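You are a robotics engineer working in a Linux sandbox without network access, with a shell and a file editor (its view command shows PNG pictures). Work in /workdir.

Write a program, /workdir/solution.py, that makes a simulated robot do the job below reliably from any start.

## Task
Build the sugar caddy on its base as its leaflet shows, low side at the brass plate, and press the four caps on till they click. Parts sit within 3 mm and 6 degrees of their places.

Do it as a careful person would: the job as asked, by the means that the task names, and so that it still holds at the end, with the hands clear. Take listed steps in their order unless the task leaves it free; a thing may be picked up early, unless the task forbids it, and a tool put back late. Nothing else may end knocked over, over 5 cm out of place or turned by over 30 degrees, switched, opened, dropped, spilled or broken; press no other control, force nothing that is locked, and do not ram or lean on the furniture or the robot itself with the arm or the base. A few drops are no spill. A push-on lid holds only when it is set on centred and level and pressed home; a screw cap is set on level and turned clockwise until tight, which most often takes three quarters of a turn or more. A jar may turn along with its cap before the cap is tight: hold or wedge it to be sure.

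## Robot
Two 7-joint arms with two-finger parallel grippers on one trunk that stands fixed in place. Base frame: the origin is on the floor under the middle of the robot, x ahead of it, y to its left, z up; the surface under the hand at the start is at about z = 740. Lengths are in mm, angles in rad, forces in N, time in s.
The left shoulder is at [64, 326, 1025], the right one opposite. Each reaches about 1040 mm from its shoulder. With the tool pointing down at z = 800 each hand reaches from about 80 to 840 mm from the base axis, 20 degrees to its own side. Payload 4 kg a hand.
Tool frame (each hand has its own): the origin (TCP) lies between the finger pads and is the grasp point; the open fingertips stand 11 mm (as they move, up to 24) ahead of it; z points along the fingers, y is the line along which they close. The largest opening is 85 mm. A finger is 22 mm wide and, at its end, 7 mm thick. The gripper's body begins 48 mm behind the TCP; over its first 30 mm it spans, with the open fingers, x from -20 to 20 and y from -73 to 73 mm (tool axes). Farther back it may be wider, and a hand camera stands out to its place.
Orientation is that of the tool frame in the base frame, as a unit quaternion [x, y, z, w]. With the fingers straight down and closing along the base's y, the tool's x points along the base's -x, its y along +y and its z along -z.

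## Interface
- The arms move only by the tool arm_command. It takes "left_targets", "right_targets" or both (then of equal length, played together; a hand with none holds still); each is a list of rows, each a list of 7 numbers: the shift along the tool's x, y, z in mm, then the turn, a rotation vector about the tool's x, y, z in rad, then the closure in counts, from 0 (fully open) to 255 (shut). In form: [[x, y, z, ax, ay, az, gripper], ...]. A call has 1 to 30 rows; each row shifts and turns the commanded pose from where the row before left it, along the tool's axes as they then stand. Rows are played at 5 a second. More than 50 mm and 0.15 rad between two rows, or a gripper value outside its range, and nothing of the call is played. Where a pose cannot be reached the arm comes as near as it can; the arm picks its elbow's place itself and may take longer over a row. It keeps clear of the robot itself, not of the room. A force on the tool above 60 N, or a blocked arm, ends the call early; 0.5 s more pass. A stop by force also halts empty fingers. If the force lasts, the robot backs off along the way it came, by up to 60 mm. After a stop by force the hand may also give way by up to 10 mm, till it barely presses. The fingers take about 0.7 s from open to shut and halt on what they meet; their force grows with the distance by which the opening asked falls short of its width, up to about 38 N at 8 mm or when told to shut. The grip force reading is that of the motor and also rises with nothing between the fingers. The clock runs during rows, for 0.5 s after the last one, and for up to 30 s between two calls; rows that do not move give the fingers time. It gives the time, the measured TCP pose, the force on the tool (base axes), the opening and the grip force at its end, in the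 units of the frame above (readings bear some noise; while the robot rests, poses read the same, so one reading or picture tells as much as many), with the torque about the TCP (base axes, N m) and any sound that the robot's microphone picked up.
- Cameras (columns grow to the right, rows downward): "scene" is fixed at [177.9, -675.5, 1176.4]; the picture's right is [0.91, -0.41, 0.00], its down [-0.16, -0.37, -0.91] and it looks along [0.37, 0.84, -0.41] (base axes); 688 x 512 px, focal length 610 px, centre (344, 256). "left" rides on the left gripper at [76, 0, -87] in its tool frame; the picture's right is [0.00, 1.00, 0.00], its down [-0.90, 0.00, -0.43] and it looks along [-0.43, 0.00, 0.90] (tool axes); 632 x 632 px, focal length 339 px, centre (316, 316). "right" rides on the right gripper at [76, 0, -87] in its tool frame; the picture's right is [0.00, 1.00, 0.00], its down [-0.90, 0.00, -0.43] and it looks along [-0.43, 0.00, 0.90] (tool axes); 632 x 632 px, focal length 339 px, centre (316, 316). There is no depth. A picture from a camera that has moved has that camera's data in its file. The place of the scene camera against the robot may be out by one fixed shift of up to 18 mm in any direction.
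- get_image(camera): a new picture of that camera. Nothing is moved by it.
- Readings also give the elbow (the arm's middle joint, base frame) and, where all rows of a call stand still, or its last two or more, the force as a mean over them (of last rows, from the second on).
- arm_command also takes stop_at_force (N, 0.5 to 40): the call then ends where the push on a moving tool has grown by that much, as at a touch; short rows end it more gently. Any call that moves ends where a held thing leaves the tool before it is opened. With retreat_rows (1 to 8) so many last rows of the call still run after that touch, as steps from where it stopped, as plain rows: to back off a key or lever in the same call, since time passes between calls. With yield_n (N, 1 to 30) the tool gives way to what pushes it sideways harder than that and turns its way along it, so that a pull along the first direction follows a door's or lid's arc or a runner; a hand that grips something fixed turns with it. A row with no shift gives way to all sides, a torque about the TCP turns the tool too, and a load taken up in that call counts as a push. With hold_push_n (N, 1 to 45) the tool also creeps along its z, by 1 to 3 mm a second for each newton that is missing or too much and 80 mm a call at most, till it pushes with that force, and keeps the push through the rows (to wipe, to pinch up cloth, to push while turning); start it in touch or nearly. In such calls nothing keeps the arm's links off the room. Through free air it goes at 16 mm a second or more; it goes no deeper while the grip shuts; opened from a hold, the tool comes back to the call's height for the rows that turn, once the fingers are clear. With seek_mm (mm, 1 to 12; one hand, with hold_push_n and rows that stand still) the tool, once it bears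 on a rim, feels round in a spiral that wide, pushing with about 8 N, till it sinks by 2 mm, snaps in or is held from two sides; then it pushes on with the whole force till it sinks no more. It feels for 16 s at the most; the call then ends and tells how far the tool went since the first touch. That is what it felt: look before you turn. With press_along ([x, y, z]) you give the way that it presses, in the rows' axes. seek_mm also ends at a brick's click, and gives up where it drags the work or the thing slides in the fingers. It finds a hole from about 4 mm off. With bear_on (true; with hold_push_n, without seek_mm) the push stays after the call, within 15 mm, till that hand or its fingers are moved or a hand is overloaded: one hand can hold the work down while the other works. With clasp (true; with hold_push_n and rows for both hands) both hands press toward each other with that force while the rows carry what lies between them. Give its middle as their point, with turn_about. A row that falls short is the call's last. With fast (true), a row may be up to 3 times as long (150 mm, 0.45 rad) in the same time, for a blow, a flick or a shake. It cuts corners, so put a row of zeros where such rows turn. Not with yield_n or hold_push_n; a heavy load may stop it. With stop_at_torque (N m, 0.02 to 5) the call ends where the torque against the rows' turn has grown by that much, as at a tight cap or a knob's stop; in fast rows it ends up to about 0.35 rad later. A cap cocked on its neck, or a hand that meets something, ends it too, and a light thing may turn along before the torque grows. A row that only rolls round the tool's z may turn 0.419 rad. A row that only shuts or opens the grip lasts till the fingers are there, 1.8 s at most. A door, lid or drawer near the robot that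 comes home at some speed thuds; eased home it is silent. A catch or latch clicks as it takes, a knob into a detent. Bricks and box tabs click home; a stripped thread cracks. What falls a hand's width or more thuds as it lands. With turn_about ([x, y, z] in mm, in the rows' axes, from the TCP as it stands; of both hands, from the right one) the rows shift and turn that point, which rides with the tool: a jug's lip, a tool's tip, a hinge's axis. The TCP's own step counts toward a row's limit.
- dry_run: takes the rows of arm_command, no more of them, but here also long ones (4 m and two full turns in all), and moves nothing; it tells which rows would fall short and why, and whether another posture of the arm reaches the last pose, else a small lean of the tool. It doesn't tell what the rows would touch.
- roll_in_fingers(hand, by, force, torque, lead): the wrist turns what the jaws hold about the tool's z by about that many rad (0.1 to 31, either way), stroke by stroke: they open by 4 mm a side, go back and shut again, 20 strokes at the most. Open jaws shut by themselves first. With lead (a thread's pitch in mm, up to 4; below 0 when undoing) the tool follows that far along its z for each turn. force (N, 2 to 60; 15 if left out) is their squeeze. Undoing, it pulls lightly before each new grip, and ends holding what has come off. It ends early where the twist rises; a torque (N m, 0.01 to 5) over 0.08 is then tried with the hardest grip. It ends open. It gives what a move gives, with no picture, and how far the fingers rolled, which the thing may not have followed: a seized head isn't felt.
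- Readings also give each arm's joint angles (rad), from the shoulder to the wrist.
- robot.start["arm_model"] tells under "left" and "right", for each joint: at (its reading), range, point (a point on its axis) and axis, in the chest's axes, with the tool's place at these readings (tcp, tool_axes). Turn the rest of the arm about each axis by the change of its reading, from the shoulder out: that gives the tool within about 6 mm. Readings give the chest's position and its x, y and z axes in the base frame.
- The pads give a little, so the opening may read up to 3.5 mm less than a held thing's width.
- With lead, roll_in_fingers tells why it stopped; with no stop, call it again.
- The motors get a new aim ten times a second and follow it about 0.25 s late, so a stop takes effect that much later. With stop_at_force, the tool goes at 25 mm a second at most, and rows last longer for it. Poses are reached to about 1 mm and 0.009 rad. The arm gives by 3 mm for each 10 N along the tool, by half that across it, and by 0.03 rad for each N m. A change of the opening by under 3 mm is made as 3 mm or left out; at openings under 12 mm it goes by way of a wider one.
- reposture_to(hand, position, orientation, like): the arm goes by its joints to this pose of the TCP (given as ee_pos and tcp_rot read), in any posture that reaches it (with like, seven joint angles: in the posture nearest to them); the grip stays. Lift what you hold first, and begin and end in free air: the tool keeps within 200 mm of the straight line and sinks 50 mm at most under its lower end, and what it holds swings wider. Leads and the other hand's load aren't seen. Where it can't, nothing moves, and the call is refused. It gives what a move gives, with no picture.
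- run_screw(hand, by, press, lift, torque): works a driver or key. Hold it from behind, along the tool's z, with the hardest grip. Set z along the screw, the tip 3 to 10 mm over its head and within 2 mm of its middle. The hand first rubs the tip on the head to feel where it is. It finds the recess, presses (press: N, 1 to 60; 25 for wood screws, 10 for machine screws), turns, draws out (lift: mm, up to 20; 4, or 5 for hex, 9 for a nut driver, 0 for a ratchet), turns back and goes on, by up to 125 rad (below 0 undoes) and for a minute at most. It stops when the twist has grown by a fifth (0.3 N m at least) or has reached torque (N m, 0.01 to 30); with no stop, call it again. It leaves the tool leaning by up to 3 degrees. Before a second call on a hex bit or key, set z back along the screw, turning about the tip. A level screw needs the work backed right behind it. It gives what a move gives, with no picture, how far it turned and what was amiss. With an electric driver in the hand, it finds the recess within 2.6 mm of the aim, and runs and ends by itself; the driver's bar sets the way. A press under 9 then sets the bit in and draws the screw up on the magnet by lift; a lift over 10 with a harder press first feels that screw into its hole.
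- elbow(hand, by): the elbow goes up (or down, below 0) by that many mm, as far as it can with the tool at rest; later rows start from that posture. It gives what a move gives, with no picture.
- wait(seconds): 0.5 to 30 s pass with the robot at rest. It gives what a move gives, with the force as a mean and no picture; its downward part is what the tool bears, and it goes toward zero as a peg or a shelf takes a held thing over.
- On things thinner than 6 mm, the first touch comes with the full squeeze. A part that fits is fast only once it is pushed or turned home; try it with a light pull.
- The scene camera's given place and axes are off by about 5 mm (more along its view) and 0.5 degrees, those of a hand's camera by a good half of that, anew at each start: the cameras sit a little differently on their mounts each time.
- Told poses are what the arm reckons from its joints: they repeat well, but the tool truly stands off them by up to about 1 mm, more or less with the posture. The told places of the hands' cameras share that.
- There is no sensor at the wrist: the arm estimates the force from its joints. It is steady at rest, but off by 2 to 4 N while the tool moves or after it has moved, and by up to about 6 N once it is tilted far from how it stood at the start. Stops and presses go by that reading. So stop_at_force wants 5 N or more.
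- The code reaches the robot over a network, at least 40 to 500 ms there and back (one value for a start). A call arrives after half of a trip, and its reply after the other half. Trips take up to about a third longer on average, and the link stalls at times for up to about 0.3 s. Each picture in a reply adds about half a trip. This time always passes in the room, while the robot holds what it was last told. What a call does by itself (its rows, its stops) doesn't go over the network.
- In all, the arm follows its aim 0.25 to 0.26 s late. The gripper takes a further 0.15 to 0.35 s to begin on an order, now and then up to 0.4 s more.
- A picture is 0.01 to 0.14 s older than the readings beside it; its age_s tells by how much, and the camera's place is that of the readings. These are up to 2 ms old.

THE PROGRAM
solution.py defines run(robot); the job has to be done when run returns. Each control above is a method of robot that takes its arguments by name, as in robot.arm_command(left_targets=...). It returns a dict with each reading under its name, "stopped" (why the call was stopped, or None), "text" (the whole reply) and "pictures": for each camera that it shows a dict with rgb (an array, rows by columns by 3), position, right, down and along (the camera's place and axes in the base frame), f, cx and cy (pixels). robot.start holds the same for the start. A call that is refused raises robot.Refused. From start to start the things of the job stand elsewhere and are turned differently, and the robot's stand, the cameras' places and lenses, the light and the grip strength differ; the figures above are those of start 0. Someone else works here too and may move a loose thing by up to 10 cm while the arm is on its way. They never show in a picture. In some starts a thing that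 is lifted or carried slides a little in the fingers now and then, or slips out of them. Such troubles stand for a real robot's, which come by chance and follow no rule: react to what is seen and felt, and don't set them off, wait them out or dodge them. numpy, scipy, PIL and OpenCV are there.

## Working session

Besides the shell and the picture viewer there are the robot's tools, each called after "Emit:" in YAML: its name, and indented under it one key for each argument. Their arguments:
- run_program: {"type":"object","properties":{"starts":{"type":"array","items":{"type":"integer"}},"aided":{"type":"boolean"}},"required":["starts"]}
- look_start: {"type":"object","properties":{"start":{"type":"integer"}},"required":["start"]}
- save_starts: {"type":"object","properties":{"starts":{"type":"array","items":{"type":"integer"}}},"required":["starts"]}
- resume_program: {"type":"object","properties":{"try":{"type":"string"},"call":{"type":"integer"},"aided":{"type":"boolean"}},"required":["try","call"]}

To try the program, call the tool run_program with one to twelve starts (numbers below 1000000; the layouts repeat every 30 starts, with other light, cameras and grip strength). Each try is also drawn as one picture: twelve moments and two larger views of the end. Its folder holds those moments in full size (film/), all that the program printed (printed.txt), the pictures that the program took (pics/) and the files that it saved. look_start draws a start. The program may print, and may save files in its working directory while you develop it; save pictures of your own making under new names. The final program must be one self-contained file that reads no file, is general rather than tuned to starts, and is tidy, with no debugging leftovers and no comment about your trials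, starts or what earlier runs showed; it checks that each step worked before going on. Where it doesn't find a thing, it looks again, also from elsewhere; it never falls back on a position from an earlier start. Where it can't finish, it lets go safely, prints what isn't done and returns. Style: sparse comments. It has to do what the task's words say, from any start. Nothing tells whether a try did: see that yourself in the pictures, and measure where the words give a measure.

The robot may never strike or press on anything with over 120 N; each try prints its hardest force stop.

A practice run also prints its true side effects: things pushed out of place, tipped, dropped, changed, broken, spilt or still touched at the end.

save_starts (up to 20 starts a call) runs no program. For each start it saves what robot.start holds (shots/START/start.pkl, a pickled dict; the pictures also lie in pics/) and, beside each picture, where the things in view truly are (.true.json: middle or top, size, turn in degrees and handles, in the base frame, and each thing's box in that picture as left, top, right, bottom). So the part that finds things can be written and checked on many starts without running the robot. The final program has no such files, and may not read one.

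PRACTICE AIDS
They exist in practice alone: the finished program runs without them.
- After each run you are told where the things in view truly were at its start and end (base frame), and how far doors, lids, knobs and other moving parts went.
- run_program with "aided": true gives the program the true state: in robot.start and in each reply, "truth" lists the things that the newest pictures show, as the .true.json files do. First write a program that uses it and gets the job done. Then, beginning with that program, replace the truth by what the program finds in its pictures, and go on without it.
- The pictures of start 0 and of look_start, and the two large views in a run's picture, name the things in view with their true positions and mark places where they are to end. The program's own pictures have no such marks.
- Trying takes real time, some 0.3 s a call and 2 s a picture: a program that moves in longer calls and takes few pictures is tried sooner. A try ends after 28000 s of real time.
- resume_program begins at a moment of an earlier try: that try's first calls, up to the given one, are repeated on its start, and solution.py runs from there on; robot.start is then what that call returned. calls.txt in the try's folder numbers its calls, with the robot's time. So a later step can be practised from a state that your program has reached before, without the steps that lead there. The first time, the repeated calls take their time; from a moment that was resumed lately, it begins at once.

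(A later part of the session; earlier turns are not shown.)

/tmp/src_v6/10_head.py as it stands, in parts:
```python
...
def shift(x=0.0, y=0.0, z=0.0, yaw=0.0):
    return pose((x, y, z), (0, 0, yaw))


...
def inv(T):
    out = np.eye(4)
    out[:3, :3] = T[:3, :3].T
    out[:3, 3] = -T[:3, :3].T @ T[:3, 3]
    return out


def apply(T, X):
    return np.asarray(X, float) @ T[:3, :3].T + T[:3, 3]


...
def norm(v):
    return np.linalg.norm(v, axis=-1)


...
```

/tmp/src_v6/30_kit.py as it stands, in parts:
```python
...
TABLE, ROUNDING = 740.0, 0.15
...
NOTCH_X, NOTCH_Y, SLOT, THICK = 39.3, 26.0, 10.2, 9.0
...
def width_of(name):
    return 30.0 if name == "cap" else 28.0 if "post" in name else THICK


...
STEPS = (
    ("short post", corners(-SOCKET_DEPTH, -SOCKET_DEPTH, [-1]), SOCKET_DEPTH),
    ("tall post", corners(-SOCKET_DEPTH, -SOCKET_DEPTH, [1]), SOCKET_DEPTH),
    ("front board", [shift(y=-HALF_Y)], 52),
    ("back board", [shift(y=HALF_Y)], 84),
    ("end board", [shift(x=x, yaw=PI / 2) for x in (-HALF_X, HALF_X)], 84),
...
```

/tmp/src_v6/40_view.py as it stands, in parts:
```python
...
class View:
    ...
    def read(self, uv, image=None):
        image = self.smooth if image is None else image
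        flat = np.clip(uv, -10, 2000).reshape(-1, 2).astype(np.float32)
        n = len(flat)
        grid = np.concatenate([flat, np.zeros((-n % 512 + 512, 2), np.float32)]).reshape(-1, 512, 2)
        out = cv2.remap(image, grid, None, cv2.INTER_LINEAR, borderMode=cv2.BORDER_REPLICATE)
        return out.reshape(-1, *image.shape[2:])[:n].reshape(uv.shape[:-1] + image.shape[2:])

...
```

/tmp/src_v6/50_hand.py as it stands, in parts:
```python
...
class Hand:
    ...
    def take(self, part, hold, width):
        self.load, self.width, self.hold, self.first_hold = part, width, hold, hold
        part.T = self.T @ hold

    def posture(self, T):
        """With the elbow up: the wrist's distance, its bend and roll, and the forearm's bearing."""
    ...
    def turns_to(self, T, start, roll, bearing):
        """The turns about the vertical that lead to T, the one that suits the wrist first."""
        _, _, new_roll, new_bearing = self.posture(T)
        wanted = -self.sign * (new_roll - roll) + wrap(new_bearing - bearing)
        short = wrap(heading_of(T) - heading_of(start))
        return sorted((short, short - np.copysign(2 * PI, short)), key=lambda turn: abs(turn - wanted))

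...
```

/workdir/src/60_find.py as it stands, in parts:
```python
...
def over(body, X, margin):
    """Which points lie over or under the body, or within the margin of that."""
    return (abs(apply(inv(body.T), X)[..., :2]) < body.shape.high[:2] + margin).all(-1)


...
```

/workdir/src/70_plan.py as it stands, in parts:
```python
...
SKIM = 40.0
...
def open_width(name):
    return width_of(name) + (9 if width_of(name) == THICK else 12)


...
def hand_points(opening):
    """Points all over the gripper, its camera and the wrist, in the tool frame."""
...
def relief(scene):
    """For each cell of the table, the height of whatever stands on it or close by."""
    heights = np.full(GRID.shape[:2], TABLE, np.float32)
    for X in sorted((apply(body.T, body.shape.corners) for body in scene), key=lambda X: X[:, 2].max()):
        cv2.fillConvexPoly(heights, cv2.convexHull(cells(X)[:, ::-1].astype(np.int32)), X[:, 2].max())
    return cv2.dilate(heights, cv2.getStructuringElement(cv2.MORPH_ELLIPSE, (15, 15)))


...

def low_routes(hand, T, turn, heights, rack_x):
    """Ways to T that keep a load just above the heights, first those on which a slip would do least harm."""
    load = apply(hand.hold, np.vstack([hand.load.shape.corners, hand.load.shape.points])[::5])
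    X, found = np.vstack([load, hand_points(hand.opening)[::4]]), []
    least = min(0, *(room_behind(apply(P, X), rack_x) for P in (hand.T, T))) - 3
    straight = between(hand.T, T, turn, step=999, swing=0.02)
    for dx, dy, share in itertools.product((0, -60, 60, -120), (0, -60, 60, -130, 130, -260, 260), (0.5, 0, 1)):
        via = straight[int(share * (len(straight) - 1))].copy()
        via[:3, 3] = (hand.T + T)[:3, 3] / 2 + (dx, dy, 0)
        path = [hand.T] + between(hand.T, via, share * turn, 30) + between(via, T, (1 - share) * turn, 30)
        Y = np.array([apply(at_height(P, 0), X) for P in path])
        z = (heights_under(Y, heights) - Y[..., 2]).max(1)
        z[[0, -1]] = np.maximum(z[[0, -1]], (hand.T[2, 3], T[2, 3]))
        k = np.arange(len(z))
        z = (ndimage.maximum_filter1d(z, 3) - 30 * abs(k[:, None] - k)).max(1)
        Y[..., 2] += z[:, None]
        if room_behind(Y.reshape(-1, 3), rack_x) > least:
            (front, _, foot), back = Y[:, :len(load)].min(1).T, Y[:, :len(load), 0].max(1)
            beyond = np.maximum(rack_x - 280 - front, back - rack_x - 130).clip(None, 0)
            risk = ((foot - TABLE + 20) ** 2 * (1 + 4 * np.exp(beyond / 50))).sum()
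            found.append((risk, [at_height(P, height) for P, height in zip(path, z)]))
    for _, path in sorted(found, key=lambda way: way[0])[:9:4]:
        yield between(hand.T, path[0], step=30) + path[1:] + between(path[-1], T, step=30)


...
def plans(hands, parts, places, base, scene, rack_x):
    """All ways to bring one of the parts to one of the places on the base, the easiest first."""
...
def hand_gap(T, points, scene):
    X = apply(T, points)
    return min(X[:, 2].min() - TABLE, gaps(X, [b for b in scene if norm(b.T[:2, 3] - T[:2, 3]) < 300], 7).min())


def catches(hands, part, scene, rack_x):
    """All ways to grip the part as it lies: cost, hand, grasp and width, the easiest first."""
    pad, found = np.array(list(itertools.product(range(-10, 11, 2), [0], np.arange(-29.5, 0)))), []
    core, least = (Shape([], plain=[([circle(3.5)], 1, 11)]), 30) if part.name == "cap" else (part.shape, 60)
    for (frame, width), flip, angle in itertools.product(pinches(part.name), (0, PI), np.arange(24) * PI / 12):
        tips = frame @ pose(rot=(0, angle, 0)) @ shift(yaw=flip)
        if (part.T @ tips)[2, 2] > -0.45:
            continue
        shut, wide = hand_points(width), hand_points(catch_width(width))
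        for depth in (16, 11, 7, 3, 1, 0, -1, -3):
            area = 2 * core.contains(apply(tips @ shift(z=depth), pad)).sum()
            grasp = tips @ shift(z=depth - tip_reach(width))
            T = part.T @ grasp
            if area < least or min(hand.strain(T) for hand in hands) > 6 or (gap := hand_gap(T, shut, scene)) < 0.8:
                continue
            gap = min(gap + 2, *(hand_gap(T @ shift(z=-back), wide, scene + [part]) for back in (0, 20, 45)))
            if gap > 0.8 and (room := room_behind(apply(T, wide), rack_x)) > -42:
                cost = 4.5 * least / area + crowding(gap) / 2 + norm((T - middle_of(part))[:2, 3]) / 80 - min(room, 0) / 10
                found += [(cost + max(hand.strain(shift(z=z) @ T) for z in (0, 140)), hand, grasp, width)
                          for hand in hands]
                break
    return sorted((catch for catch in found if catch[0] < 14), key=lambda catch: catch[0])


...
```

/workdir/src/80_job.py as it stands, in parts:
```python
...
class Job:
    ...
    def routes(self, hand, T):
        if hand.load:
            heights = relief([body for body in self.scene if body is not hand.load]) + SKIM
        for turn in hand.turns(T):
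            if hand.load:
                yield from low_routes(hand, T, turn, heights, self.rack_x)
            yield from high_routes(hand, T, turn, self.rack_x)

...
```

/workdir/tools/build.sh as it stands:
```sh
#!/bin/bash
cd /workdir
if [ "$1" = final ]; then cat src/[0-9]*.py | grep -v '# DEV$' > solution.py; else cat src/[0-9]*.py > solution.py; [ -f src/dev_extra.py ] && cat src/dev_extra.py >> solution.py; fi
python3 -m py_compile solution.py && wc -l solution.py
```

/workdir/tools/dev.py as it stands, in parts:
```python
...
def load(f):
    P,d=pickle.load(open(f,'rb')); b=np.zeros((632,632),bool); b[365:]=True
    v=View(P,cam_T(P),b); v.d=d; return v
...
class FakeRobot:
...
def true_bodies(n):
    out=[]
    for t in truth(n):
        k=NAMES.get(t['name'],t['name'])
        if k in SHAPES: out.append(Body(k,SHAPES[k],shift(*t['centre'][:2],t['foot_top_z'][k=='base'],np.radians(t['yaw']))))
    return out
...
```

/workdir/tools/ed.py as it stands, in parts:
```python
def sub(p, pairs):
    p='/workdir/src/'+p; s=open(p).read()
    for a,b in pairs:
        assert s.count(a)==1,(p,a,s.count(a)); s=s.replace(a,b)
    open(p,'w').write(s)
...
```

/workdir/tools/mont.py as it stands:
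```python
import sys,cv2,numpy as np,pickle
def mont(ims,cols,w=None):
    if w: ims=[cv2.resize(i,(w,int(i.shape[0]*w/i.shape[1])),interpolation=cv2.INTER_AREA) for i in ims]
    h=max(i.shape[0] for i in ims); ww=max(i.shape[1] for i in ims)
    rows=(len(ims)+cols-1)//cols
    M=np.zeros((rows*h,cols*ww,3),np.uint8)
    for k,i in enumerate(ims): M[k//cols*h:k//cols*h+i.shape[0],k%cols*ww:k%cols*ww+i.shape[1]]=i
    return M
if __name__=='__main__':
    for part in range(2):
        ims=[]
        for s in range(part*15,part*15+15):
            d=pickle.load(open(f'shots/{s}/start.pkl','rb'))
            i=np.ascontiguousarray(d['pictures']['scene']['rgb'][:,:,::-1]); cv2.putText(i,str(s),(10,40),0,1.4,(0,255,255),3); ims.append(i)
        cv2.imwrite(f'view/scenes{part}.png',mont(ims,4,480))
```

```bash
cd /workdir; sed -n 421,830p src/80_job.py; cat src/90_main.py src/dev_extra.py
```

```text
            probe = Body("rack", rack.shape, rack.T)
            fit_edges([view], [probe], [b for b in self.scene if b is not rack], T, (1, 1, 0.5, 0.001, 0.001, 0.005))
            self.see_load(hand, view, 2, 4, 0.03)
            T = levelled(probe.T @ inv(rack.T) @ T, RACK_FLOOR)
            hand.line(shift(z=20) @ T @ inv(hand.hold), step=5)
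        goal = T @ inv(hand.hold)
        goal = shift(z=max(-4, TABLE + 1.5 - apply(goal, hand_points(hand.opening))[:, 2].min())) @ goal
        hand.line(goal, step=2.5, stop_at_force=7)
        self.check(hand, {"stopped": None})
        note("set down", part.T[:3, 3] - T[:3, 3], hand.force)  # DEV
        if hand.T[2, 3] > goal[2, 3] + (10 if width_of(part.name) == THICK else 18):
            raise Setback(f"the {part.name} cannot be put down")
        self.release(hand)
        part.T, part.fallen = T, False
        self.loose.append(part)
        return True

    def bear_on(self, hand, T, force):
        """Sets shut fingers down at T and presses harder and harder, up to the force or a click."""
        hand.line(shift(z=-4) @ T, step=2.5, stop_at_force=6)
        while not hand.hears("snap", "click") and hand.force[2] < force and abs(hand.T[2, 3] - T[2, 3]) < 8:
            if hand.line(shift(z=-3.5) @ hand.T)["stopped"]:
                break
        note("pressed", hand.heard, hand.force, hand.T[:3, 3] - T[:3, 3])  # DEV

    def press(self, hand, part, force):
        """Presses on top of a fitted part; returns how much too high the fingers found it."""
        top = apply(part.T, (0, 0, part.shape.high[2] if "post" in part.name else top_of(part.name)))
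        T = min((tips_on(top, heading_of(hand.T), tilt) for tilt in (0, tilt_of(hand.T))),
                key=lambda T: max(hand.strain(T), 0.5))
        hand.grip(0)
        above = shift(z=12) @ T
        if norm((hand.T - T)[:2, 3]) > 30 and not self.travel(hand, shift(z=50) @ T):
            raise Setback(f"the top of the {part.name} is out of reach")
        self.check(hand, hand.line(above, step=8))
        self.bear_on(hand, T, force)
        high = hand.T[2, 3] - T[2, 3]
        hand.line(shift(z=50 + 0.7 * hand.force[2]) @ hand.T, step=10)
        hand.grip(open_width("cap"))
        return high

    def tug(self, hand, T, cap):
        """Grips the cap at T and pulls till it pops off or slides out of the fingers."""
        hand.line(T, step=5, stop_at_force=9)
        hand.grip(0)
        hold = inv(hand.T) @ cap.T
        for _ in range(14):
            reply = hand.line(shift(z=4) @ hand.T)
            note("pulling", hand.T[:3, 3], hand.force, hand.opening)  # DEV
            if hand.hears("pop"):
                hand.take(cap, hold, width_of("cap"))
                return True
            if reply["stopped"] or hand.T[2, 3] > T[2, 3] + 12:
                break
        hand.grip(open_width("cap"))
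        return False

    def pull_off(self, cap):
        """Takes a cap off its short post; the other hand keeps the post down by way of the front board."""
        others = [body for body in self.scene if body is not cap]
        for puller, A, holder, B in pulling_plans(self.hands, cap, self.base.T, others, self.rack_x)[:12]:
            back = shift(yaw=heading_of(B)) @ (-1, 0, 0, 0)
            near, far = (shift(*(back[:3] * out + (0, 0, up))) @ B for out, up in ((25, 25), (150, 120)))
            puller.grip(open_width("cap"))
            holder.grip(0)
            if self.travel(puller, shift(z=60) @ A) and self.drive(holder, far):
                break
        else:
            raise Setback("the cap cannot be pulled off")
        note("pull", puller.side, heading_of(A), heading_of(B), tilt_of(B), B[:3, 3])  # DEV
        before = cap.T
        fit = fit_edges([puller.look()], [cap], self.scene, before, (1.5, 1.5, 0.5, 0.001, 0.001, 0.001))
        note("see", fit.support, fit.count, fit.move)  # DEV
        A = shift(*(cap.T - before)[:3, 3]) @ A
        self.check(puller, puller.line(A, step=5, stop_at_force=9))
        self.check(holder, holder.line(near, step=25, stop_at_force=12))
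        self.check(holder, holder.line(shift(z=8) @ B, step=6, stop_at_force=12))
        puller.heard = holder.heard = ""
        self.bear_on(holder, B, 42)
        if self.tug(puller, A, cap) or self.tug(puller, shift(z=-PULL_DEEPER) @ A, cap):
            self.built.remove(cap)
            cap.clicked = False
        holder.line(shift(z=0.7 * holder.force[2] + 5) @ holder.T, step=10)
        holder.play(between(holder.T, near, step=12) + between(near, far, step=25))
        self.check(puller, puller.line(shift(z=45) @ puller.T, step=10))
        if not puller.load:
            raise Setback("the cap did not come off")

    # ------------------------------------------------------------ the steps

    def plans(self, parts, places, base):
        """The ways to bring a part to a place, with those that have failed before put last."""
        ways = plans(self.hands, parts, places, base, self.scene, self.rack_x)
        for plan, other in itertools.product(ways, self.failed):
            plan.cost += 4 * plan.resembles(other)
        return sorted(ways, key=lambda plan: plan.cost)

    def open_steps(self):
        """The leaflet's steps that still have free places."""
        taken = [(body.name, body.place[:3, 3]) for body in self.built]
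        steps = [(name, [T for T in places if not any(name == kind and norm(T[:3, 3] - p) < 1 for kind, p in taken)],
                  entry) for name, places, entry in STEPS]
        return [step for step in steps if step[1]]

    def choose(self, name, places):
        """The easiest way to the hardest place, so that it gets the first choice of parts."""
        parts = [body for body in self.loose if body.name == name and not body.fallen]
        if name == "cap":
            parts, places = caps_next(parts, places)
        else:
            usual = RACK_FLOOR if width_of(name) == THICK else TABLE
            parts = [part for part in parts if abs(part.T[2, 3] - usual) > 5] or parts
        if not parts:
            raise Setback(f"no {name} is at hand")
        ways = self.plans(parts, places, self.base.T)
        return max((next(plan for plan in ways if norm(plan.place[:3, 3] - place[:3, 3]) < 1) for place in places),
                   key=lambda plan: plan.cost)

    def relay(self, plan):
        """Moves a post or cap to a free spot if it is easier to fit from there; tells whether it did."""
        part, others = plan.part, [body for body in self.scene if body is not plan.part]
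        legs = []
        for spot in free_spots(others, self.rack_x):
            for T in (shift(*spot, TABLE, k * PI / 4) for k in range(1 if part.name == "cap" else 8)):
                onward = plans(self.hands, [Body(part.name, part.shape, T)], [plan.place], self.base.T, others,
                               self.rack_x)[0]
                first = self.plans([part], [T], np.eye(4))[0]
                legs.append((first.cost + onward.cost, first))
        cost, first = min(legs, key=lambda leg: leg[0], default=(np.inf, None))
        note("relay", plan.cost, cost)  # DEV
        if cost + 3 > plan.cost:
            return False
        self.plan = first
        self.pick(first)
        self.plan = None
        if not self.set_down(first.hand, first.place):
            raise Rethink(f"the spot for the {part.name} is out of reach")
        return True

    def build(self, name, places, entry):
        """Fits one part."""
        if not any(hand.load for hand in self.hands):
            self.plan = self.choose(name, places)
            if self.plan.cost > 6 and width_of(name) > THICK and self.relay(self.plan):
                self.plan = self.choose(name, places)
            note("=====", name, self.plan.hand.side, self.plan.cost, self.plan.part.T[:3, 3], self.plan.place[:3, 3], tilt_of(self.plan.grasp))  # DEV
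            self.pick(self.plan)
        plan, hand, part = self.plan, self.plan.hand, self.plan.part
        hand.heard = ""
        if width_of(name) == THICK:
            if not self.travel(hand, at_height(self.aim(plan), CLEAR_Z + 10) @ inv(hand.hold)):
                raise Setback(f"the place of the {name} is out of reach")
            self.see_load(hand, self.overview(hand), 0.3, 4)
        self.insert(plan, entry)
        part.T, part.place, part.checked = self.aim(plan), plan.place, False
        self.built.append(part)
        self.plan, self.worker = None, hand
        self.release(hand)

    def misfit(self, view, part, rise=0.0):
        """How the part, raised by so much, agrees with the picture."""
        probe = Body(part.name, part.shape, shift(z=rise) @ part.T)
        fit = fit_edges([view], [probe], [body for body in self.scene if body is not part], probe.T,
                        (0.8, 0.8, 2, 0.01, 0.01, 0.01))
        note("placed", part.name, rise, fit.support, fit.count, fit.move)  # DEV
        return fit

    def finish_cap(self, hand, cap):
        """Clicks the cap home. One that will not stay down on a short post is taken off, for a tall post."""
        if not cap.clicked:
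            high = self.press(hand, cap, 52)
            cap.clicked = hand.hears("snap", "click")
            if high < -6:
                self.built.remove(cap)
                raise Setback("a cap is missing from its post")
            view = hand.look()
        else:
            view = self.overview(hand)
        rise = top_of("tall post") - top_of("short post")
        if cap.place[1, 3] < 0 and self.misfit(view, cap, rise).support > max(0.6, self.misfit(view, cap).support):
            cap.clicked = cap.for_tall_post = True
            self.tall_caps = sum(body.for_tall_post for body in self.scene)
            seat, cap.T = cap.T, shift(z=rise) @ cap.T
            try:
                self.pull_off(cap)
            finally:
                cap.T = seat
        elif cap.clicked or self.setbacks > 1:
            cap.checked = True
        else:
            raise Setback("a cap did not click")

    def inspect(self, hand, parts):
        """Checks that the parts sit in their places, by eye and, in doubt, by pressing on them."""
        view = self.overview(hand)
        for part in parts:
            fit = self.misfit(view, part)
            if fit.count > 40 and (fit.support < 0.6 or fit.move[2] > 2):
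                high = self.press(hand, part, 14)
                note("felt", high)  # DEV
                if abs(high) > 3.5:
                    self.built.remove(part)
                    raise Setback(f"the {part.name} does not sit in its place")
            part.checked = True

    # ------------------------------------------------------------ fallen parts

    def ways_on(self, part, hand, grasp, width):
        """Ways to get a gripped part upright: cost, pose, and the plan of the hand that takes it over, if any."""
        scene, taker, ways = [body for body in self.scene if body is not part], self.hands[hand is self.hands[0]], []
        if width_of(part.name) > THICK:
            plans = [Plan(3 + cost, taker, part, G, None) for G, cost in grasps(part.name) if abs(tilt_of(G)) < 0.1]
            spots = free_spots(scene, self.rack_x)
            ways = [(cost, T, None) for cost, T in stands(hand, grasp, width, spots, scene, self.rack_x)]
        else:
            plans = self.plans([part], self.open_steps()[0][1], self.base.T) if part.fallen else []
            plans = [plan for plan in plans if plan.hand is taker][:12]
            ways = [(cost, T, None) for cost, T in free_slots(hand, grasp, width, self.racks, scene, self.rack_x)]
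        heights = relief(scene) + SKIM
        for plan in plans if part.fallen else ():
            ways += [(plan.cost + cost, M, plan) for cost, M in meetings(hand, grasp, width, plan, heights, self.rack_x)]
        return sorted(ways, key=lambda way: way[0] + self.misses(way[1] @ grasp))

    def misses(self, T):
        """What it costs that the hand has been to about this pose in vain."""
        return 3 * sum(abs(untwist(inv(T) @ other) / np.repeat((15, 0.4), 3)).max() < 1 for other in self.missed)

    def catch(self, part):
        """Grips a fallen part in the way from which it is easiest to go on, and lifts it."""
        self.loose.remove(part)
        self.lost_at, ranked = middle_of(part)[:2, 3], []
        for cost, hand, grasp, width in catches(self.hands, part, self.scene, self.rack_x)[:120]:
            if len(ranked) > 2 and cost + 1 > sorted(way[0] for way in ranked)[1]:
                break
            ranked += [(cost + way[0] + self.misses(part.T @ grasp), hand, grasp, width)
                       for way in self.ways_on(part, hand, grasp, width)[:1]]
        for cost, hand, grasp, width in sorted(ranked, key=lambda way: way[0])[:10]:
            hand.grip(catch_width(width))
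            if self.travel(hand, part.T @ grasp @ shift(z=-45), part.T @ grasp @ shift(z=-4)):
                break
        else:
            raise Setback(f"the fallen {part.name} cannot be gripped")
        note("===== catch", part.name, hand.side, cost, width, grasp[:3, 3], np.degrees(np.arccos(-(part.T @ grasp)[2, 2])))  # DEV
        self.missed.append(part.T @ grasp)
        fit = fit_edges([hand.look()], [part], self.scene, shift(*middle_of(part)[:3, 3]), (1.5, 1.5, 0.3, 0.002, 0.002, 0.02))
        note("see", fit.support, fit.count, fit.move)  # DEV
        if fit.support < 0.5:
            raise Setback(f"the fallen {part.name} is not where it was")
        T = part.T @ grasp
        hand.line(T @ shift(z=-35), step=4)
        hand.line(T, step=4, stop_at_force=9)
        if norm((hand.T - T)[:3, 3]) > 4:
            raise Setback(f"the fingers do not get round the fallen {part.name}")
        hand.grip(0)
        note("gripped", part.name, hand.opening, hand.force, untwist(inv(T) @ hand.T))  # DEV
        if not hand.feels(width):
            raise Setback(f"the fallen {part.name} is not between the fingers")
        x, _, z = (inv(hand.T) @ T)[:3, 3]
        hand.take(part, shift(x, 0, z) @ inv(grasp), width)
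        self.check(hand, hand.line(shift(z=SKIM) @ hand.T, step=6, stop_at_force=20))

    def hand_over(self, giver, T, plan):
        """Holds the part out at T, for the other hand to take it from above; False if the hands cannot meet."""
        part, taker = giver.load, plan.hand
        taker.grip(open_width(part.name))
        above = T @ shift(z=70) @ plan.grasp
        if not (self.travel(giver, T @ inv(giver.hold)) and self.drive(taker, shift(0, 110 * taker.sign, 30) @ above, above)):
            return False
        views = []
        for rise in (70, 42):
            self.check(taker, taker.line(part.T @ shift(z=rise) @ plan.grasp, step=10, stop_at_force=12))
            views.append(taker.look())
            fit = fit_edges(views, [part], self.scene, giver.T, (2.5, 1, 3, 0.02, 0.04, 0.02))
            giver.hold = inv(giver.T) @ part.T
            note("offered", fit.support, fit.count, fit.move)  # DEV
        if fit.support < 0.45:
            raise Setback(f"the {part.name} is not seen in the other hand")
        taker.line(part.T @ shift(z=34) @ plan.grasp, step=4)
        self.check(taker, taker.line(part.T @ plan.grasp, step=4, stop_at_force=10))
        taker.grip(0)
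        note("taken", taker.opening, taker.force, untwist(inv(part.T @ plan.grasp) @ taker.T))  # DEV
        if not taker.feels(width_of(part.name)):
            taker.grip(open_width(part.name))
            taker.line(above, step=10)
            raise Setback(f"the {part.name} was not handed over")
        giver.load, part.fallen = None, False
        taker.take(part, inv(plan.grasp), width_of(part.name))
        giver.grip(catch_width(giver.width))
        giver.line(giver.T @ shift(z=-90), step=12)
        self.check(taker, taker.play([taker.T]))
        self.see_load(taker, taker.look(), 1.5, 1.5, 0.02)
        taker.first_hold = taker.hold
        self.plan = None if plan.place is None else plan
        return True

    def put_aside(self, hand):
        """Stands the held part somewhere free or, if it was picked up askew, lets the other hand take it."""
        for cost, T, plan in self.ways_on(hand.load, hand, inv(hand.hold), hand.width)[:8]:
            note("aside", cost, T[:3, 3], plan is not None)  # DEV
            self.missed.append(T @ inv(hand.hold))
            if self.hand_over(hand, T, plan) if plan else self.set_down(hand, T):
                return
        raise Rethink(f"the {hand.load.name} cannot be put down")

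    def in_the_way(self, part):
        """Whether a fallen part is needed now, or is a small one that lies on the base."""
        on_base = over(self.base, middle_of(part)[:3, 3], 15)
        return part.name == self.open_steps()[0][0] or on_base and width_of(part.name) > THICK

    # ------------------------------------------------------------ keeping at it

    def advance(self):
        """Does the next thing that is to be done; False if there is none."""
        unchecked = [part for part in self.built if not part.checked]
        caps = [part for part in unchecked if part.name == "cap"]
        holding = [hand for hand in self.hands if hand.load]
        fallen = [part for part in self.loose if part.fallen and self.in_the_way(part)]
        if holding and not self.plan:
            self.put_aside(holding[0])
        elif fallen and not holding:
            self.catch(fallen[0])
        elif caps:
            self.finish_cap(self.worker, caps[0])
        elif unchecked:
            self.inspect(self.worker, unchecked)
        elif self.open_steps():
            self.build(*self.open_steps()[0])
        elif not self.looked_over:
            self.inspect(self.worker, [part for part in self.built if part.name != "cap"])
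            self.looked_over = True
        else:
            return False
        return True

    def back_off(self):
        """After a setback: gives up the plan, lifts the hands clear and sees how a held part sits now."""
        self.failed += [self.plan] * bool(self.plan)
        self.plan = None
        for hand in sorted(self.hands, key=lambda hand: bool(hand.load)):
            if hand.load and hand.feels(hand.width):
                self.check(hand, hand.line(shift(z=SKIM) @ hand.T, step=8, stop_at_force=25))
                if not hand.load.fallen:
                    self.see_load(hand, hand.look(), 2, 8, 0.1)
            elif hand not in self.parked:
                if hand.load:
                    hand.load, self.lost_at = None, hand.T[:2, 3]
                hand.grip(min(max(hand.opening, hand.width) + 10, 85))
                if hand.T[2, 2] > -0.85:
                    hand.line(hand.T @ shift(z=-45), step=10)
                hand.line(at_height(hand.T, max(hand.T[2, 3], CLEAR_Z + 100)), step=10)
                if self.setbacks > 1:
                    self.park(hand)

    def work(self):
        """Goes on till all is done. After a setback it frees the hands and takes a fresh look at the table."""
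        shaken, stale, best = False, False, -1
        while self.setbacks < 8:
            try:
                if shaken:
                    self.back_off()
                shaken = False
                if not self.found:
                    self.find_kit(self.setbacks)
                    self.found, stale = True, False
                elif stale and (self.setbacks % 3 == 0 or not any(hand.load for hand in self.hands)):
                    self.find_again(self.setbacks)
                    stale = False
                if not self.advance():
                    return True
                done = sum(part.checked for part in self.built)
                if done > best:
                    self.setbacks, best = 0, done
            except (Setback, self.robot.Refused) as setback:
                print("Setback:", setback)
                note("SETBACK", setback)  # DEV
                self.setbacks += 1
                if isinstance(setback, Rethink):
                    self.plan = None
                else:
                    shaken = stale = True
        return False

    def lay_down(self, hand):
        """Lowers the held part on a free spot, whichever way up it is held, and lets go."""
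        for spot in free_spots([body for body in self.scene if body is not hand.load], self.rack_x):
            move = shift(*(spot - middle_of(hand.load)[:2, 3]), TABLE + 40 - lowest(hand.load))
            if self.travel(hand, move @ hand.T):
                break
        hand.line(shift(z=TABLE - lowest(hand.load)) @ hand.T, step=4, stop_at_force=7)
        self.release(hand)

    def leave(self):
        """Ends with both hands empty and clear of the table."""
        for hand in sorted(self.hands, key=lambda hand: not hand.load):
            with contextlib.suppress(Setback, self.robot.Refused):
                if hand.load and hand.feels(hand.width):
                    self.lay_down(hand)
            hand.load = None
            with contextlib.suppress(Setback, self.robot.Refused):
                self.park(hand)


def run(robot):
    job = Job(robot)
    done = job.work()
    job.leave()
    if not done:
        left = [f"{len(places)} x {name}" for name, places, _ in job.open_steps()]
        print("Not done:", ", ".join(left or ["the last checks"]))


# ---- dev hooks
import pickle, traceback, time
_LOG, _V, _TRUTH = [], [], [None]
_NAMES = {'caddy base': 'base', 'low front board': 'front board', 'tall back board': 'back board', 'sloped end board': 'end board', 'brass post cap': 'cap'}
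def _fmt(a):
    if isinstance(a, (np.ndarray, list)) and len(a) and not isinstance(a[0], str):
        a = np.array(a, float)
        if len(a) >= 6: return "[" + " ".join("%.2f" % v for v in a[:3]) + " | " + " ".join("%.1f" % (1000 * v) for v in a[3:6]) + "".join(" %.2f" % v for v in a[6:]) + "]"
        return "[" + " ".join("%.2f" % v for v in a) + "]"
    return "%.2f" % a if isinstance(a, (float, np.floating)) else str(a)
_CALLS = [0]
def note(*a):
    with open("log.txt", "a") as f: f.write("p%d c%d " % (len(_V) - 1, _CALLS[0]) + " ".join(_fmt(v) for v in a) + "\n")
_look, _fit, _run = Hand.look, fit_edges, run
def _look2(self):
    v = _look(self); v.n = len(_V); _V.append(dict(told=v.told, tool=v.tool, f=v.f, centre=v.centre, side=self.side, opening=self.opening, read=self.T.copy(), lens=self.lens.copy(), truth=_TRUTH[0], load=self.load and (self.load.name, self.load.T.copy())))
    cv2.imwrite("v%03d.png" % v.n, v.rgb[:, :, ::-1])
    if self.load and _TRUTH[0]:
        s = self.load.shape; c = apply(self.load.T, (s.low + s.high) / 2)
        ts = [t for t in _TRUTH[0] if _NAMES.get(t["name"], t["name"]) == self.load.name]
        if ts:
            t = min(ts, key=lambda t: norm(t["centre"] - c))
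            if norm(t["centre"] - c) < 60: note("true-believed", (t["centre"] - c) @ v.tool[:3, :3], "tilt", t["tilt"], "believed %.1f" % np.degrees(np.arccos(min(1, self.load.T[2, 2]))))
    return v
Hand.look = _look2
def fit_edges(views, bodies, scene, pivot, sigma, search=True):
    before = [b.T.copy() for b in bodies]
    r = _fit(views, bodies, scene, pivot, sigma, search)
    if len(views) == 1:
        _LOG.append(dict(n=views[0].n, T=views[0].T.copy(), before=before, bodies=[(b.name, b.T.copy()) for b in bodies], scene=[(b.name, b.T.copy()) for b in scene if b not in bodies], pivot=pivot.copy(), sigma=sigma, search=search, support=r.support, count=r.count, move=r.move))
    return r
class _Proxy:
    def __init__(self, robot): self._r, self.start, self.Refused = robot, robot.start, robot.Refused
    def __getattr__(self, name):
        def call(**k):
            _CALLS[0] += 1
            r = getattr(self._r, name)(**k)
            if name == "get_image": _TRUTH[0] = r.get("truth")
            if name == "dry_run" and "every row is in reach" not in r["text"]: note("dry", r["text"][:160].replace("\n", " "))
            if name != "dry_run" and (r.get("heard") or r.get("stopped")): note("EVENT", r.get("t"), r.get("heard"), str(r.get("stopped"))[:110], r.get("left_opening"), r.get("right_opening"), r.get("left_ee_pos"), r.get("right_ee_pos"))
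            return r
        return call
def run(robot):
    t0 = time.process_time()
    try:
        _run(_Proxy(robot))
    except Exception:
        print(traceback.format_exc()[-900:])
    finally:
        note("cpu", time.process_time() - t0)
        pickle.dump((_V, _LOG), open("fits.pkl", "wb"))
```

```bash
cd /workdir; cat /tmp/t12.py; cat /tmp/drop.py; ls runs | tail -8
```

```text
exec(open('tools/dev.py').read())
for n in range(30):
    r=FakeRobot(n); H=[Hand(r,s) for s in('left','right')]; B=true_bodies(n); base=[b for b in B if b.name=='base'][0]
    rx=max(b.T[0,3] for b in B if 'board' in b.name); out=[]; t0=time.time(); tt=0
    for name,places,entry in STEPS:
        places=list(places); parts=[b for b in B if b.name==name]
        while parts and places:
            P=plans(H,parts,places,base.T,B,rx)
            hard=max(places,key=lambda q:min(p.cost for p in P if norm(p.place[:3,3]-q[:3,3])<1))
            p=[p for p in P if norm(p.place[:3,3]-hard[:3,3])<1][0]
            h=p.hand; h.T=shift(z=30)@p.part.T@p.grasp; h.opening=width_of(name); h.take(p.part,inv(p.grasp),h.opening)
            T=shift(z=entry+25)@base.T@p.place@p.grasp; _,_,roll,bear=h.posture(h.T); turn=h.turns_to(T,h.T,roll,bear)[0]
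            t1=time.time(); path=next(low_routes(h,T,turn,relief([b for b in B if b is not p.part])+24,rx),None); tt=max(tt,time.time()-t1)
            if path is None: s='NONE'
            else:
                z=np.array([(P@h.hold)[2,3]-TABLE for P in path]); s='%d/%d/%d'%(len(z),z.mean(),z.max())
            h.load=None
            parts.remove(p.part); places=[q for q in places if q is not hard]; p.part.T=base.T@p.place
            out.append((s if width_of(name)>THICK or path is None else '')+('(%s %.0f)'%(name[0]+name.split()[-1][0],p.cost) if p.cost>2.5 else ''))
    print(n,base.T[:2,3].round(),rx,' '.join(o for o in out if o),'%.1fs'%tt)

# ---- practice only: lets go of the load at a random point of a carry
_RNG = np.random.default_rng(_SEED)
_DROPS = {}
_play = Hand.play
def _play2(self, path, **options):
    name = self.load and self.load.name
    if name and not options and len(path) > 5 and not self.load.fallen and _DROPS.get(name, 0) < _WANT.get(name, 0):
        ks = [k for k in range(2, len(path) - 2) if norm((path[k + 1] - path[k])[:2, 3]) > 10]
        if ks and _RNG.random() < 0.7:
            _DROPS[name] = _DROPS.get(name, 0) + 1
            k = int(_RNG.choice(ks)); rows = self.rows(path[:k + 4], self.T)
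            for row in rows[k:]: row[6] = max(0, 255 - 3 * int(self.width + 14))
            for i in range(0, len(rows), 30): self.read(self.robot.arm_command(**{self.side + "_targets": rows[i:i + 30]}))
            note("FORCED DROP", name, self.T[:3, 3])
            return self.grip(0)
    return _play(self, path, **options)
Hand.play = _play2
040_start8
041_start9
042_start9
043_start9
044_start11
044_start12
044_start14
044_start2
```

```bash
cd /workdir; tools/build.sh; cat > /tmp/t30.py <<'EOF'
exec(open('tools/dev.py').read())
for n in range(30):
    r=FakeRobot(n); H=[Hand(r,s) for s in('left','right')]; B=true_bodies(n); base=[b for b in B if b.name=='base'][0]
    rx=max(b.T[0,3] for b in B if 'board' in b.name); out=[]; t0=time.time(); tt=0; gmin=99; over_c=0
    for name,places,entry in STEPS:
        places=list(places); parts=[b for b in B if b.name==name]
        while parts and places:
            P=plans(H,parts,places,base.T,B,rx)
            hard=max(places,key=lambda q:min(p.cost for p in P if norm(p.place[:3,3]-q[:3,3])<1))
            p=[p for p in P if norm(p.place[:3,3]-hard[:3,3])<1][0]
            g=hand_gap(p.part.T@p.grasp,hand_points(open_width(name)),[b for b in B if b is not p.part]); gmin=min(gmin,g)
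            h=p.hand; h.T=shift(z=SKIM)@p.part.T@p.grasp; h.opening=width_of(name); h.take(p.part,inv(p.grasp),h.opening)
            T=shift(z=entry+(25 if width_of(name)==THICK else SKIM))@base.T@p.place@p.grasp; _,_,roll,bear=h.posture(h.T); turn=h.turns_to(T,h.T,roll,bear)[0]
            t1=time.time(); path=next(low_routes(h,T,turn,relief([b for b in B if b is not p.part])+SKIM,rx),None); tt=max(tt,time.time()-t1)
            s=''
            if path is None: s='NONE'
            elif name=='cap':
                q=apply(inv(base.T),np.array([(P@h.hold)[:3,3] for P in path])); k=((abs(q[:,0])<112)&(abs(q[:,1])<72)).sum(); s='cap%d/%d'%(k,len(path))
            h.load=None
            parts.remove(p.part); places=[q for q in places if q is not hard]; p.part.T=base.T@p.place
            out.append(s+('(%s %.0f)'%(name[0]+name.split()[-1][0],p.cost) if p.cost>4 else ''))
    print(n,base.T[:2,3].round(),rx,'gap %.1f'%gmin,' '.join(o for o in out if o),'%.1fs'%tt)
EOF
time python3 /tmp/t30.py
```

```text
2243 solution.py
0 [500. 128.] 560.0 gap 3.0 cap0/25 cap0/22 cap8/21 0.3s
1 [454. 172.] 460.0 gap 3.0 cap0/26 cap0/21 cap0/17 0.3s
2 [430. 100.] 460.0 gap 3.0 cap0/31 cap0/12 cap0/21 0.2s
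3 [604.  86.] 610.0 gap 3.0 cap0/16(cc 13) cap8/34 cap0/19 0.2s
4 [487.  98.] 510.0 gap 3.0 cap0/47 cap0/32 cap0/20 0.3s
5 [453.  27.] 460.0 gap 3.0 cap0/14 cap5/19 cap0/18 0.5s
6 [505. -12.] 510.0 gap 3.0 cap0/13 cap0/27 cap0/28 0.3s
7 [573.  77.] 610.0 gap 3.0 cap8/16 cap0/17 cap0/18 0.4s
8 [493.  74.] 510.0 gap 3.0 cap0/22 cap0/31 cap6/25 0.2s
9 [484.  98.] 510.0 gap 3.0 cap0/15 cap0/16 cap0/20 0.3s
10 [620.  21.] 610.0 gap 3.0 cap0/17 cap0/26 cap0/17 0.2s
11 [429. 118.] 460.0 gap 3.0 cap0/26 cap8/25 cap0/25 0.3s
12 [532. 129.] 560.0 gap 3.0 cap0/15 cap0/21 cap8/23(cc 13) 0.3s
13 [445.  31.] 460.0 gap 3.0 cap0/12 cap0/12 cap0/10 0.2s
14 [469.  -5.] 510.0 gap 3.0 cap0/16 cap9/38 cap0/16 0.3s
15 [440.   6.] 460.0 gap 3.0 cap0/22 cap0/24 cap0/17 0.3s
16 [431. -80.] 460.0 gap 3.0 cap0/22 cap0/15 cap0/13 0.3s
17 [480.   0.] 510.0 gap 3.0 cap7/40 cap0/26 cap8/21 0.3s
18 [471. -36.] 510.0 gap 3.0 cap0/13 cap0/18 cap8/28 0.3s
19 [501. -17.] 510.0 gap 3.0 cap0/13 cap0/32 cap6/22 0.3s
20 [425. -19.] 460.0 gap 3.0 cap0/24 cap0/32 cap0/17 0.2s
21 [509.  86.] 510.0 gap 3.0 cap0/15 cap0/20 cap0/18 0.2s
22 [445.   6.] 460.0 gap 3.0 cap0/16 cap8/25 cap0/21 0.3s
23 [587.  88.] 610.0 gap 3.2 cap0/15 cap0/20 cap8/18 0.2s
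24 [452. 131.] 460.0 gap 3.0 cap0/18 cap0/13 cap0/15 0.3s
25 [475.  91.] 460.0 gap 3.0 cap0/17 cap0/32 cap0/14 0.2s
26 [459. -13.] 510.0 gap 3.0 cap0/15 cap0/18 cap0/15 0.1s
27 [436. 129.] 460.0 gap 3.0 cap0/31 cap0/10 cap0/15 0.2s
28 [572.   7.] 610.0 gap 3.0 cap5/23 cap0/16 cap0/19 0.2s
29 [421.  34.] 460.0 gap 3.0 cap0/28 cap8/21 cap0/29 cap0/20 0.3s
real	2m8.236s
user	1m57.168s
sys	0m0.331s
```

```bash
cd /workdir; cat > /tmp/e.py <<'EOF'
exec(open('tools/ed.py').read())
sub('70_plan.py',[
("def low_routes(hand, T, turn, heights, rack_x):","def low_routes(hand, T, turn, heights, base, rack_x):"),
("""            risk = ((foot - TABLE + 20) ** 2 * (1 + 4 * np.exp(beyond / 50))).sum()
""","""            over_cells = (hand.load.name == "cap") * over(base, Y[:, :len(load)].mean(1), -15)
            risk = ((foot - TABLE + 20) ** 2 * (1 + 4 * np.exp(beyond / 50) + 6 * over_cells)).sum()
"""),
("rack_x)) > -42:","rack_x)) > -52:"),
])
sub('80_job.py',[("low_routes(hand, T, turn, heights, self.rack_x)","low_routes(hand, T, turn, heights, self.base, self.rack_x)")])
EOF
python3 /tmp/e.py; tools/build.sh; sed -i 's/+SKIM,rx)/+SKIM,base,rx)/' /tmp/t30.py; python3 /tmp/t30.py | cut -c1-110
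```

```text
2244 solution.py
0 [500. 128.] 560.0 gap 3.0 cap0/25 cap0/22 cap0/26 0.3s
1 [454. 172.] 460.0 gap 3.0 cap0/26 cap0/21 cap0/17 0.4s
2 [430. 100.] 460.0 gap 3.0 cap0/31 cap0/12 cap0/21 0.3s
3 [604.  86.] 610.0 gap 3.0 cap0/16(cc 13) cap8/49 cap0/19 0.4s
4 [487.  98.] 510.0 gap 3.0 cap0/47 cap0/32 cap0/20 0.3s
5 [453.  27.] 460.0 gap 3.0 cap0/14 cap0/26 cap0/18 0.3s
6 [505. -12.] 510.0 gap 3.0 cap0/13 cap0/27 cap0/28 0.3s
7 [573.  77.] 610.0 gap 3.0 cap0/23 cap0/17 cap0/18 0.2s
8 [493.  74.] 510.0 gap 3.0 cap0/22 cap0/31 cap0/29 0.2s
9 [484.  98.] 510.0 gap 3.0 cap0/15 cap0/16 cap0/20 0.3s
10 [620.  21.] 610.0 gap 3.0 cap0/17 cap0/26 cap0/17 0.2s
11 [429. 118.] 460.0 gap 3.0 cap0/26 cap0/28 cap0/25 0.4s
12 [532. 129.] 560.0 gap 3.0 cap0/15 cap0/21 cap4/29(cc 13) 0.3s
13 [445.  31.] 460.0 gap 3.0 cap0/12 cap0/12 cap0/10 0.3s
14 [469.  -5.] 510.0 gap 3.0 cap0/16 cap8/52 cap0/16 0.3s
15 [440.   6.] 460.0 gap 3.0 cap0/22 cap0/24 cap0/17 0.2s
16 [431. -80.] 460.0 gap 3.0 cap0/22 cap0/15 cap0/13 0.2s
17 [480.   0.] 510.0 gap 3.0 cap0/48 cap0/26 cap0/27 0.3s
18 [471. -36.] 510.0 gap 3.0 cap0/13 cap0/18 cap0/33 0.3s
19 [501. -17.] 510.0 gap 3.0 cap0/13 cap0/32 cap0/28 0.3s
20 [425. -19.] 460.0 gap 3.0 cap0/24 cap0/32 cap0/17 0.2s
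21 [509.  86.] 510.0 gap 3.0 cap0/15 cap0/20 cap0/18 0.2s
22 [445.   6.] 460.0 gap 3.0 cap0/16 cap0/31 cap0/21 0.4s
23 [587.  88.] 610.0 gap 3.2 cap0/15 cap0/20 cap0/26 0.2s
24 [452. 131.] 460.0 gap 3.0 cap0/18 cap0/13 cap0/15 0.3s
25 [475.  91.] 460.0 gap 3.0 cap0/17 cap0/32 cap0/14 0.2s
26 [459. -13.] 510.0 gap 3.0 cap0/15 cap0/18 cap0/15 0.2s
27 [436. 129.] 460.0 gap 3.0 cap0/31 cap0/10 cap0/15 0.4s
28 [572.   7.] 610.0 gap 3.0 cap0/27 cap0/16 cap0/19 0.2s
29 [421.  34.] 460.0 gap 3.0 cap0/28 cap0/26 cap0/29 cap0/20 0.2s
```

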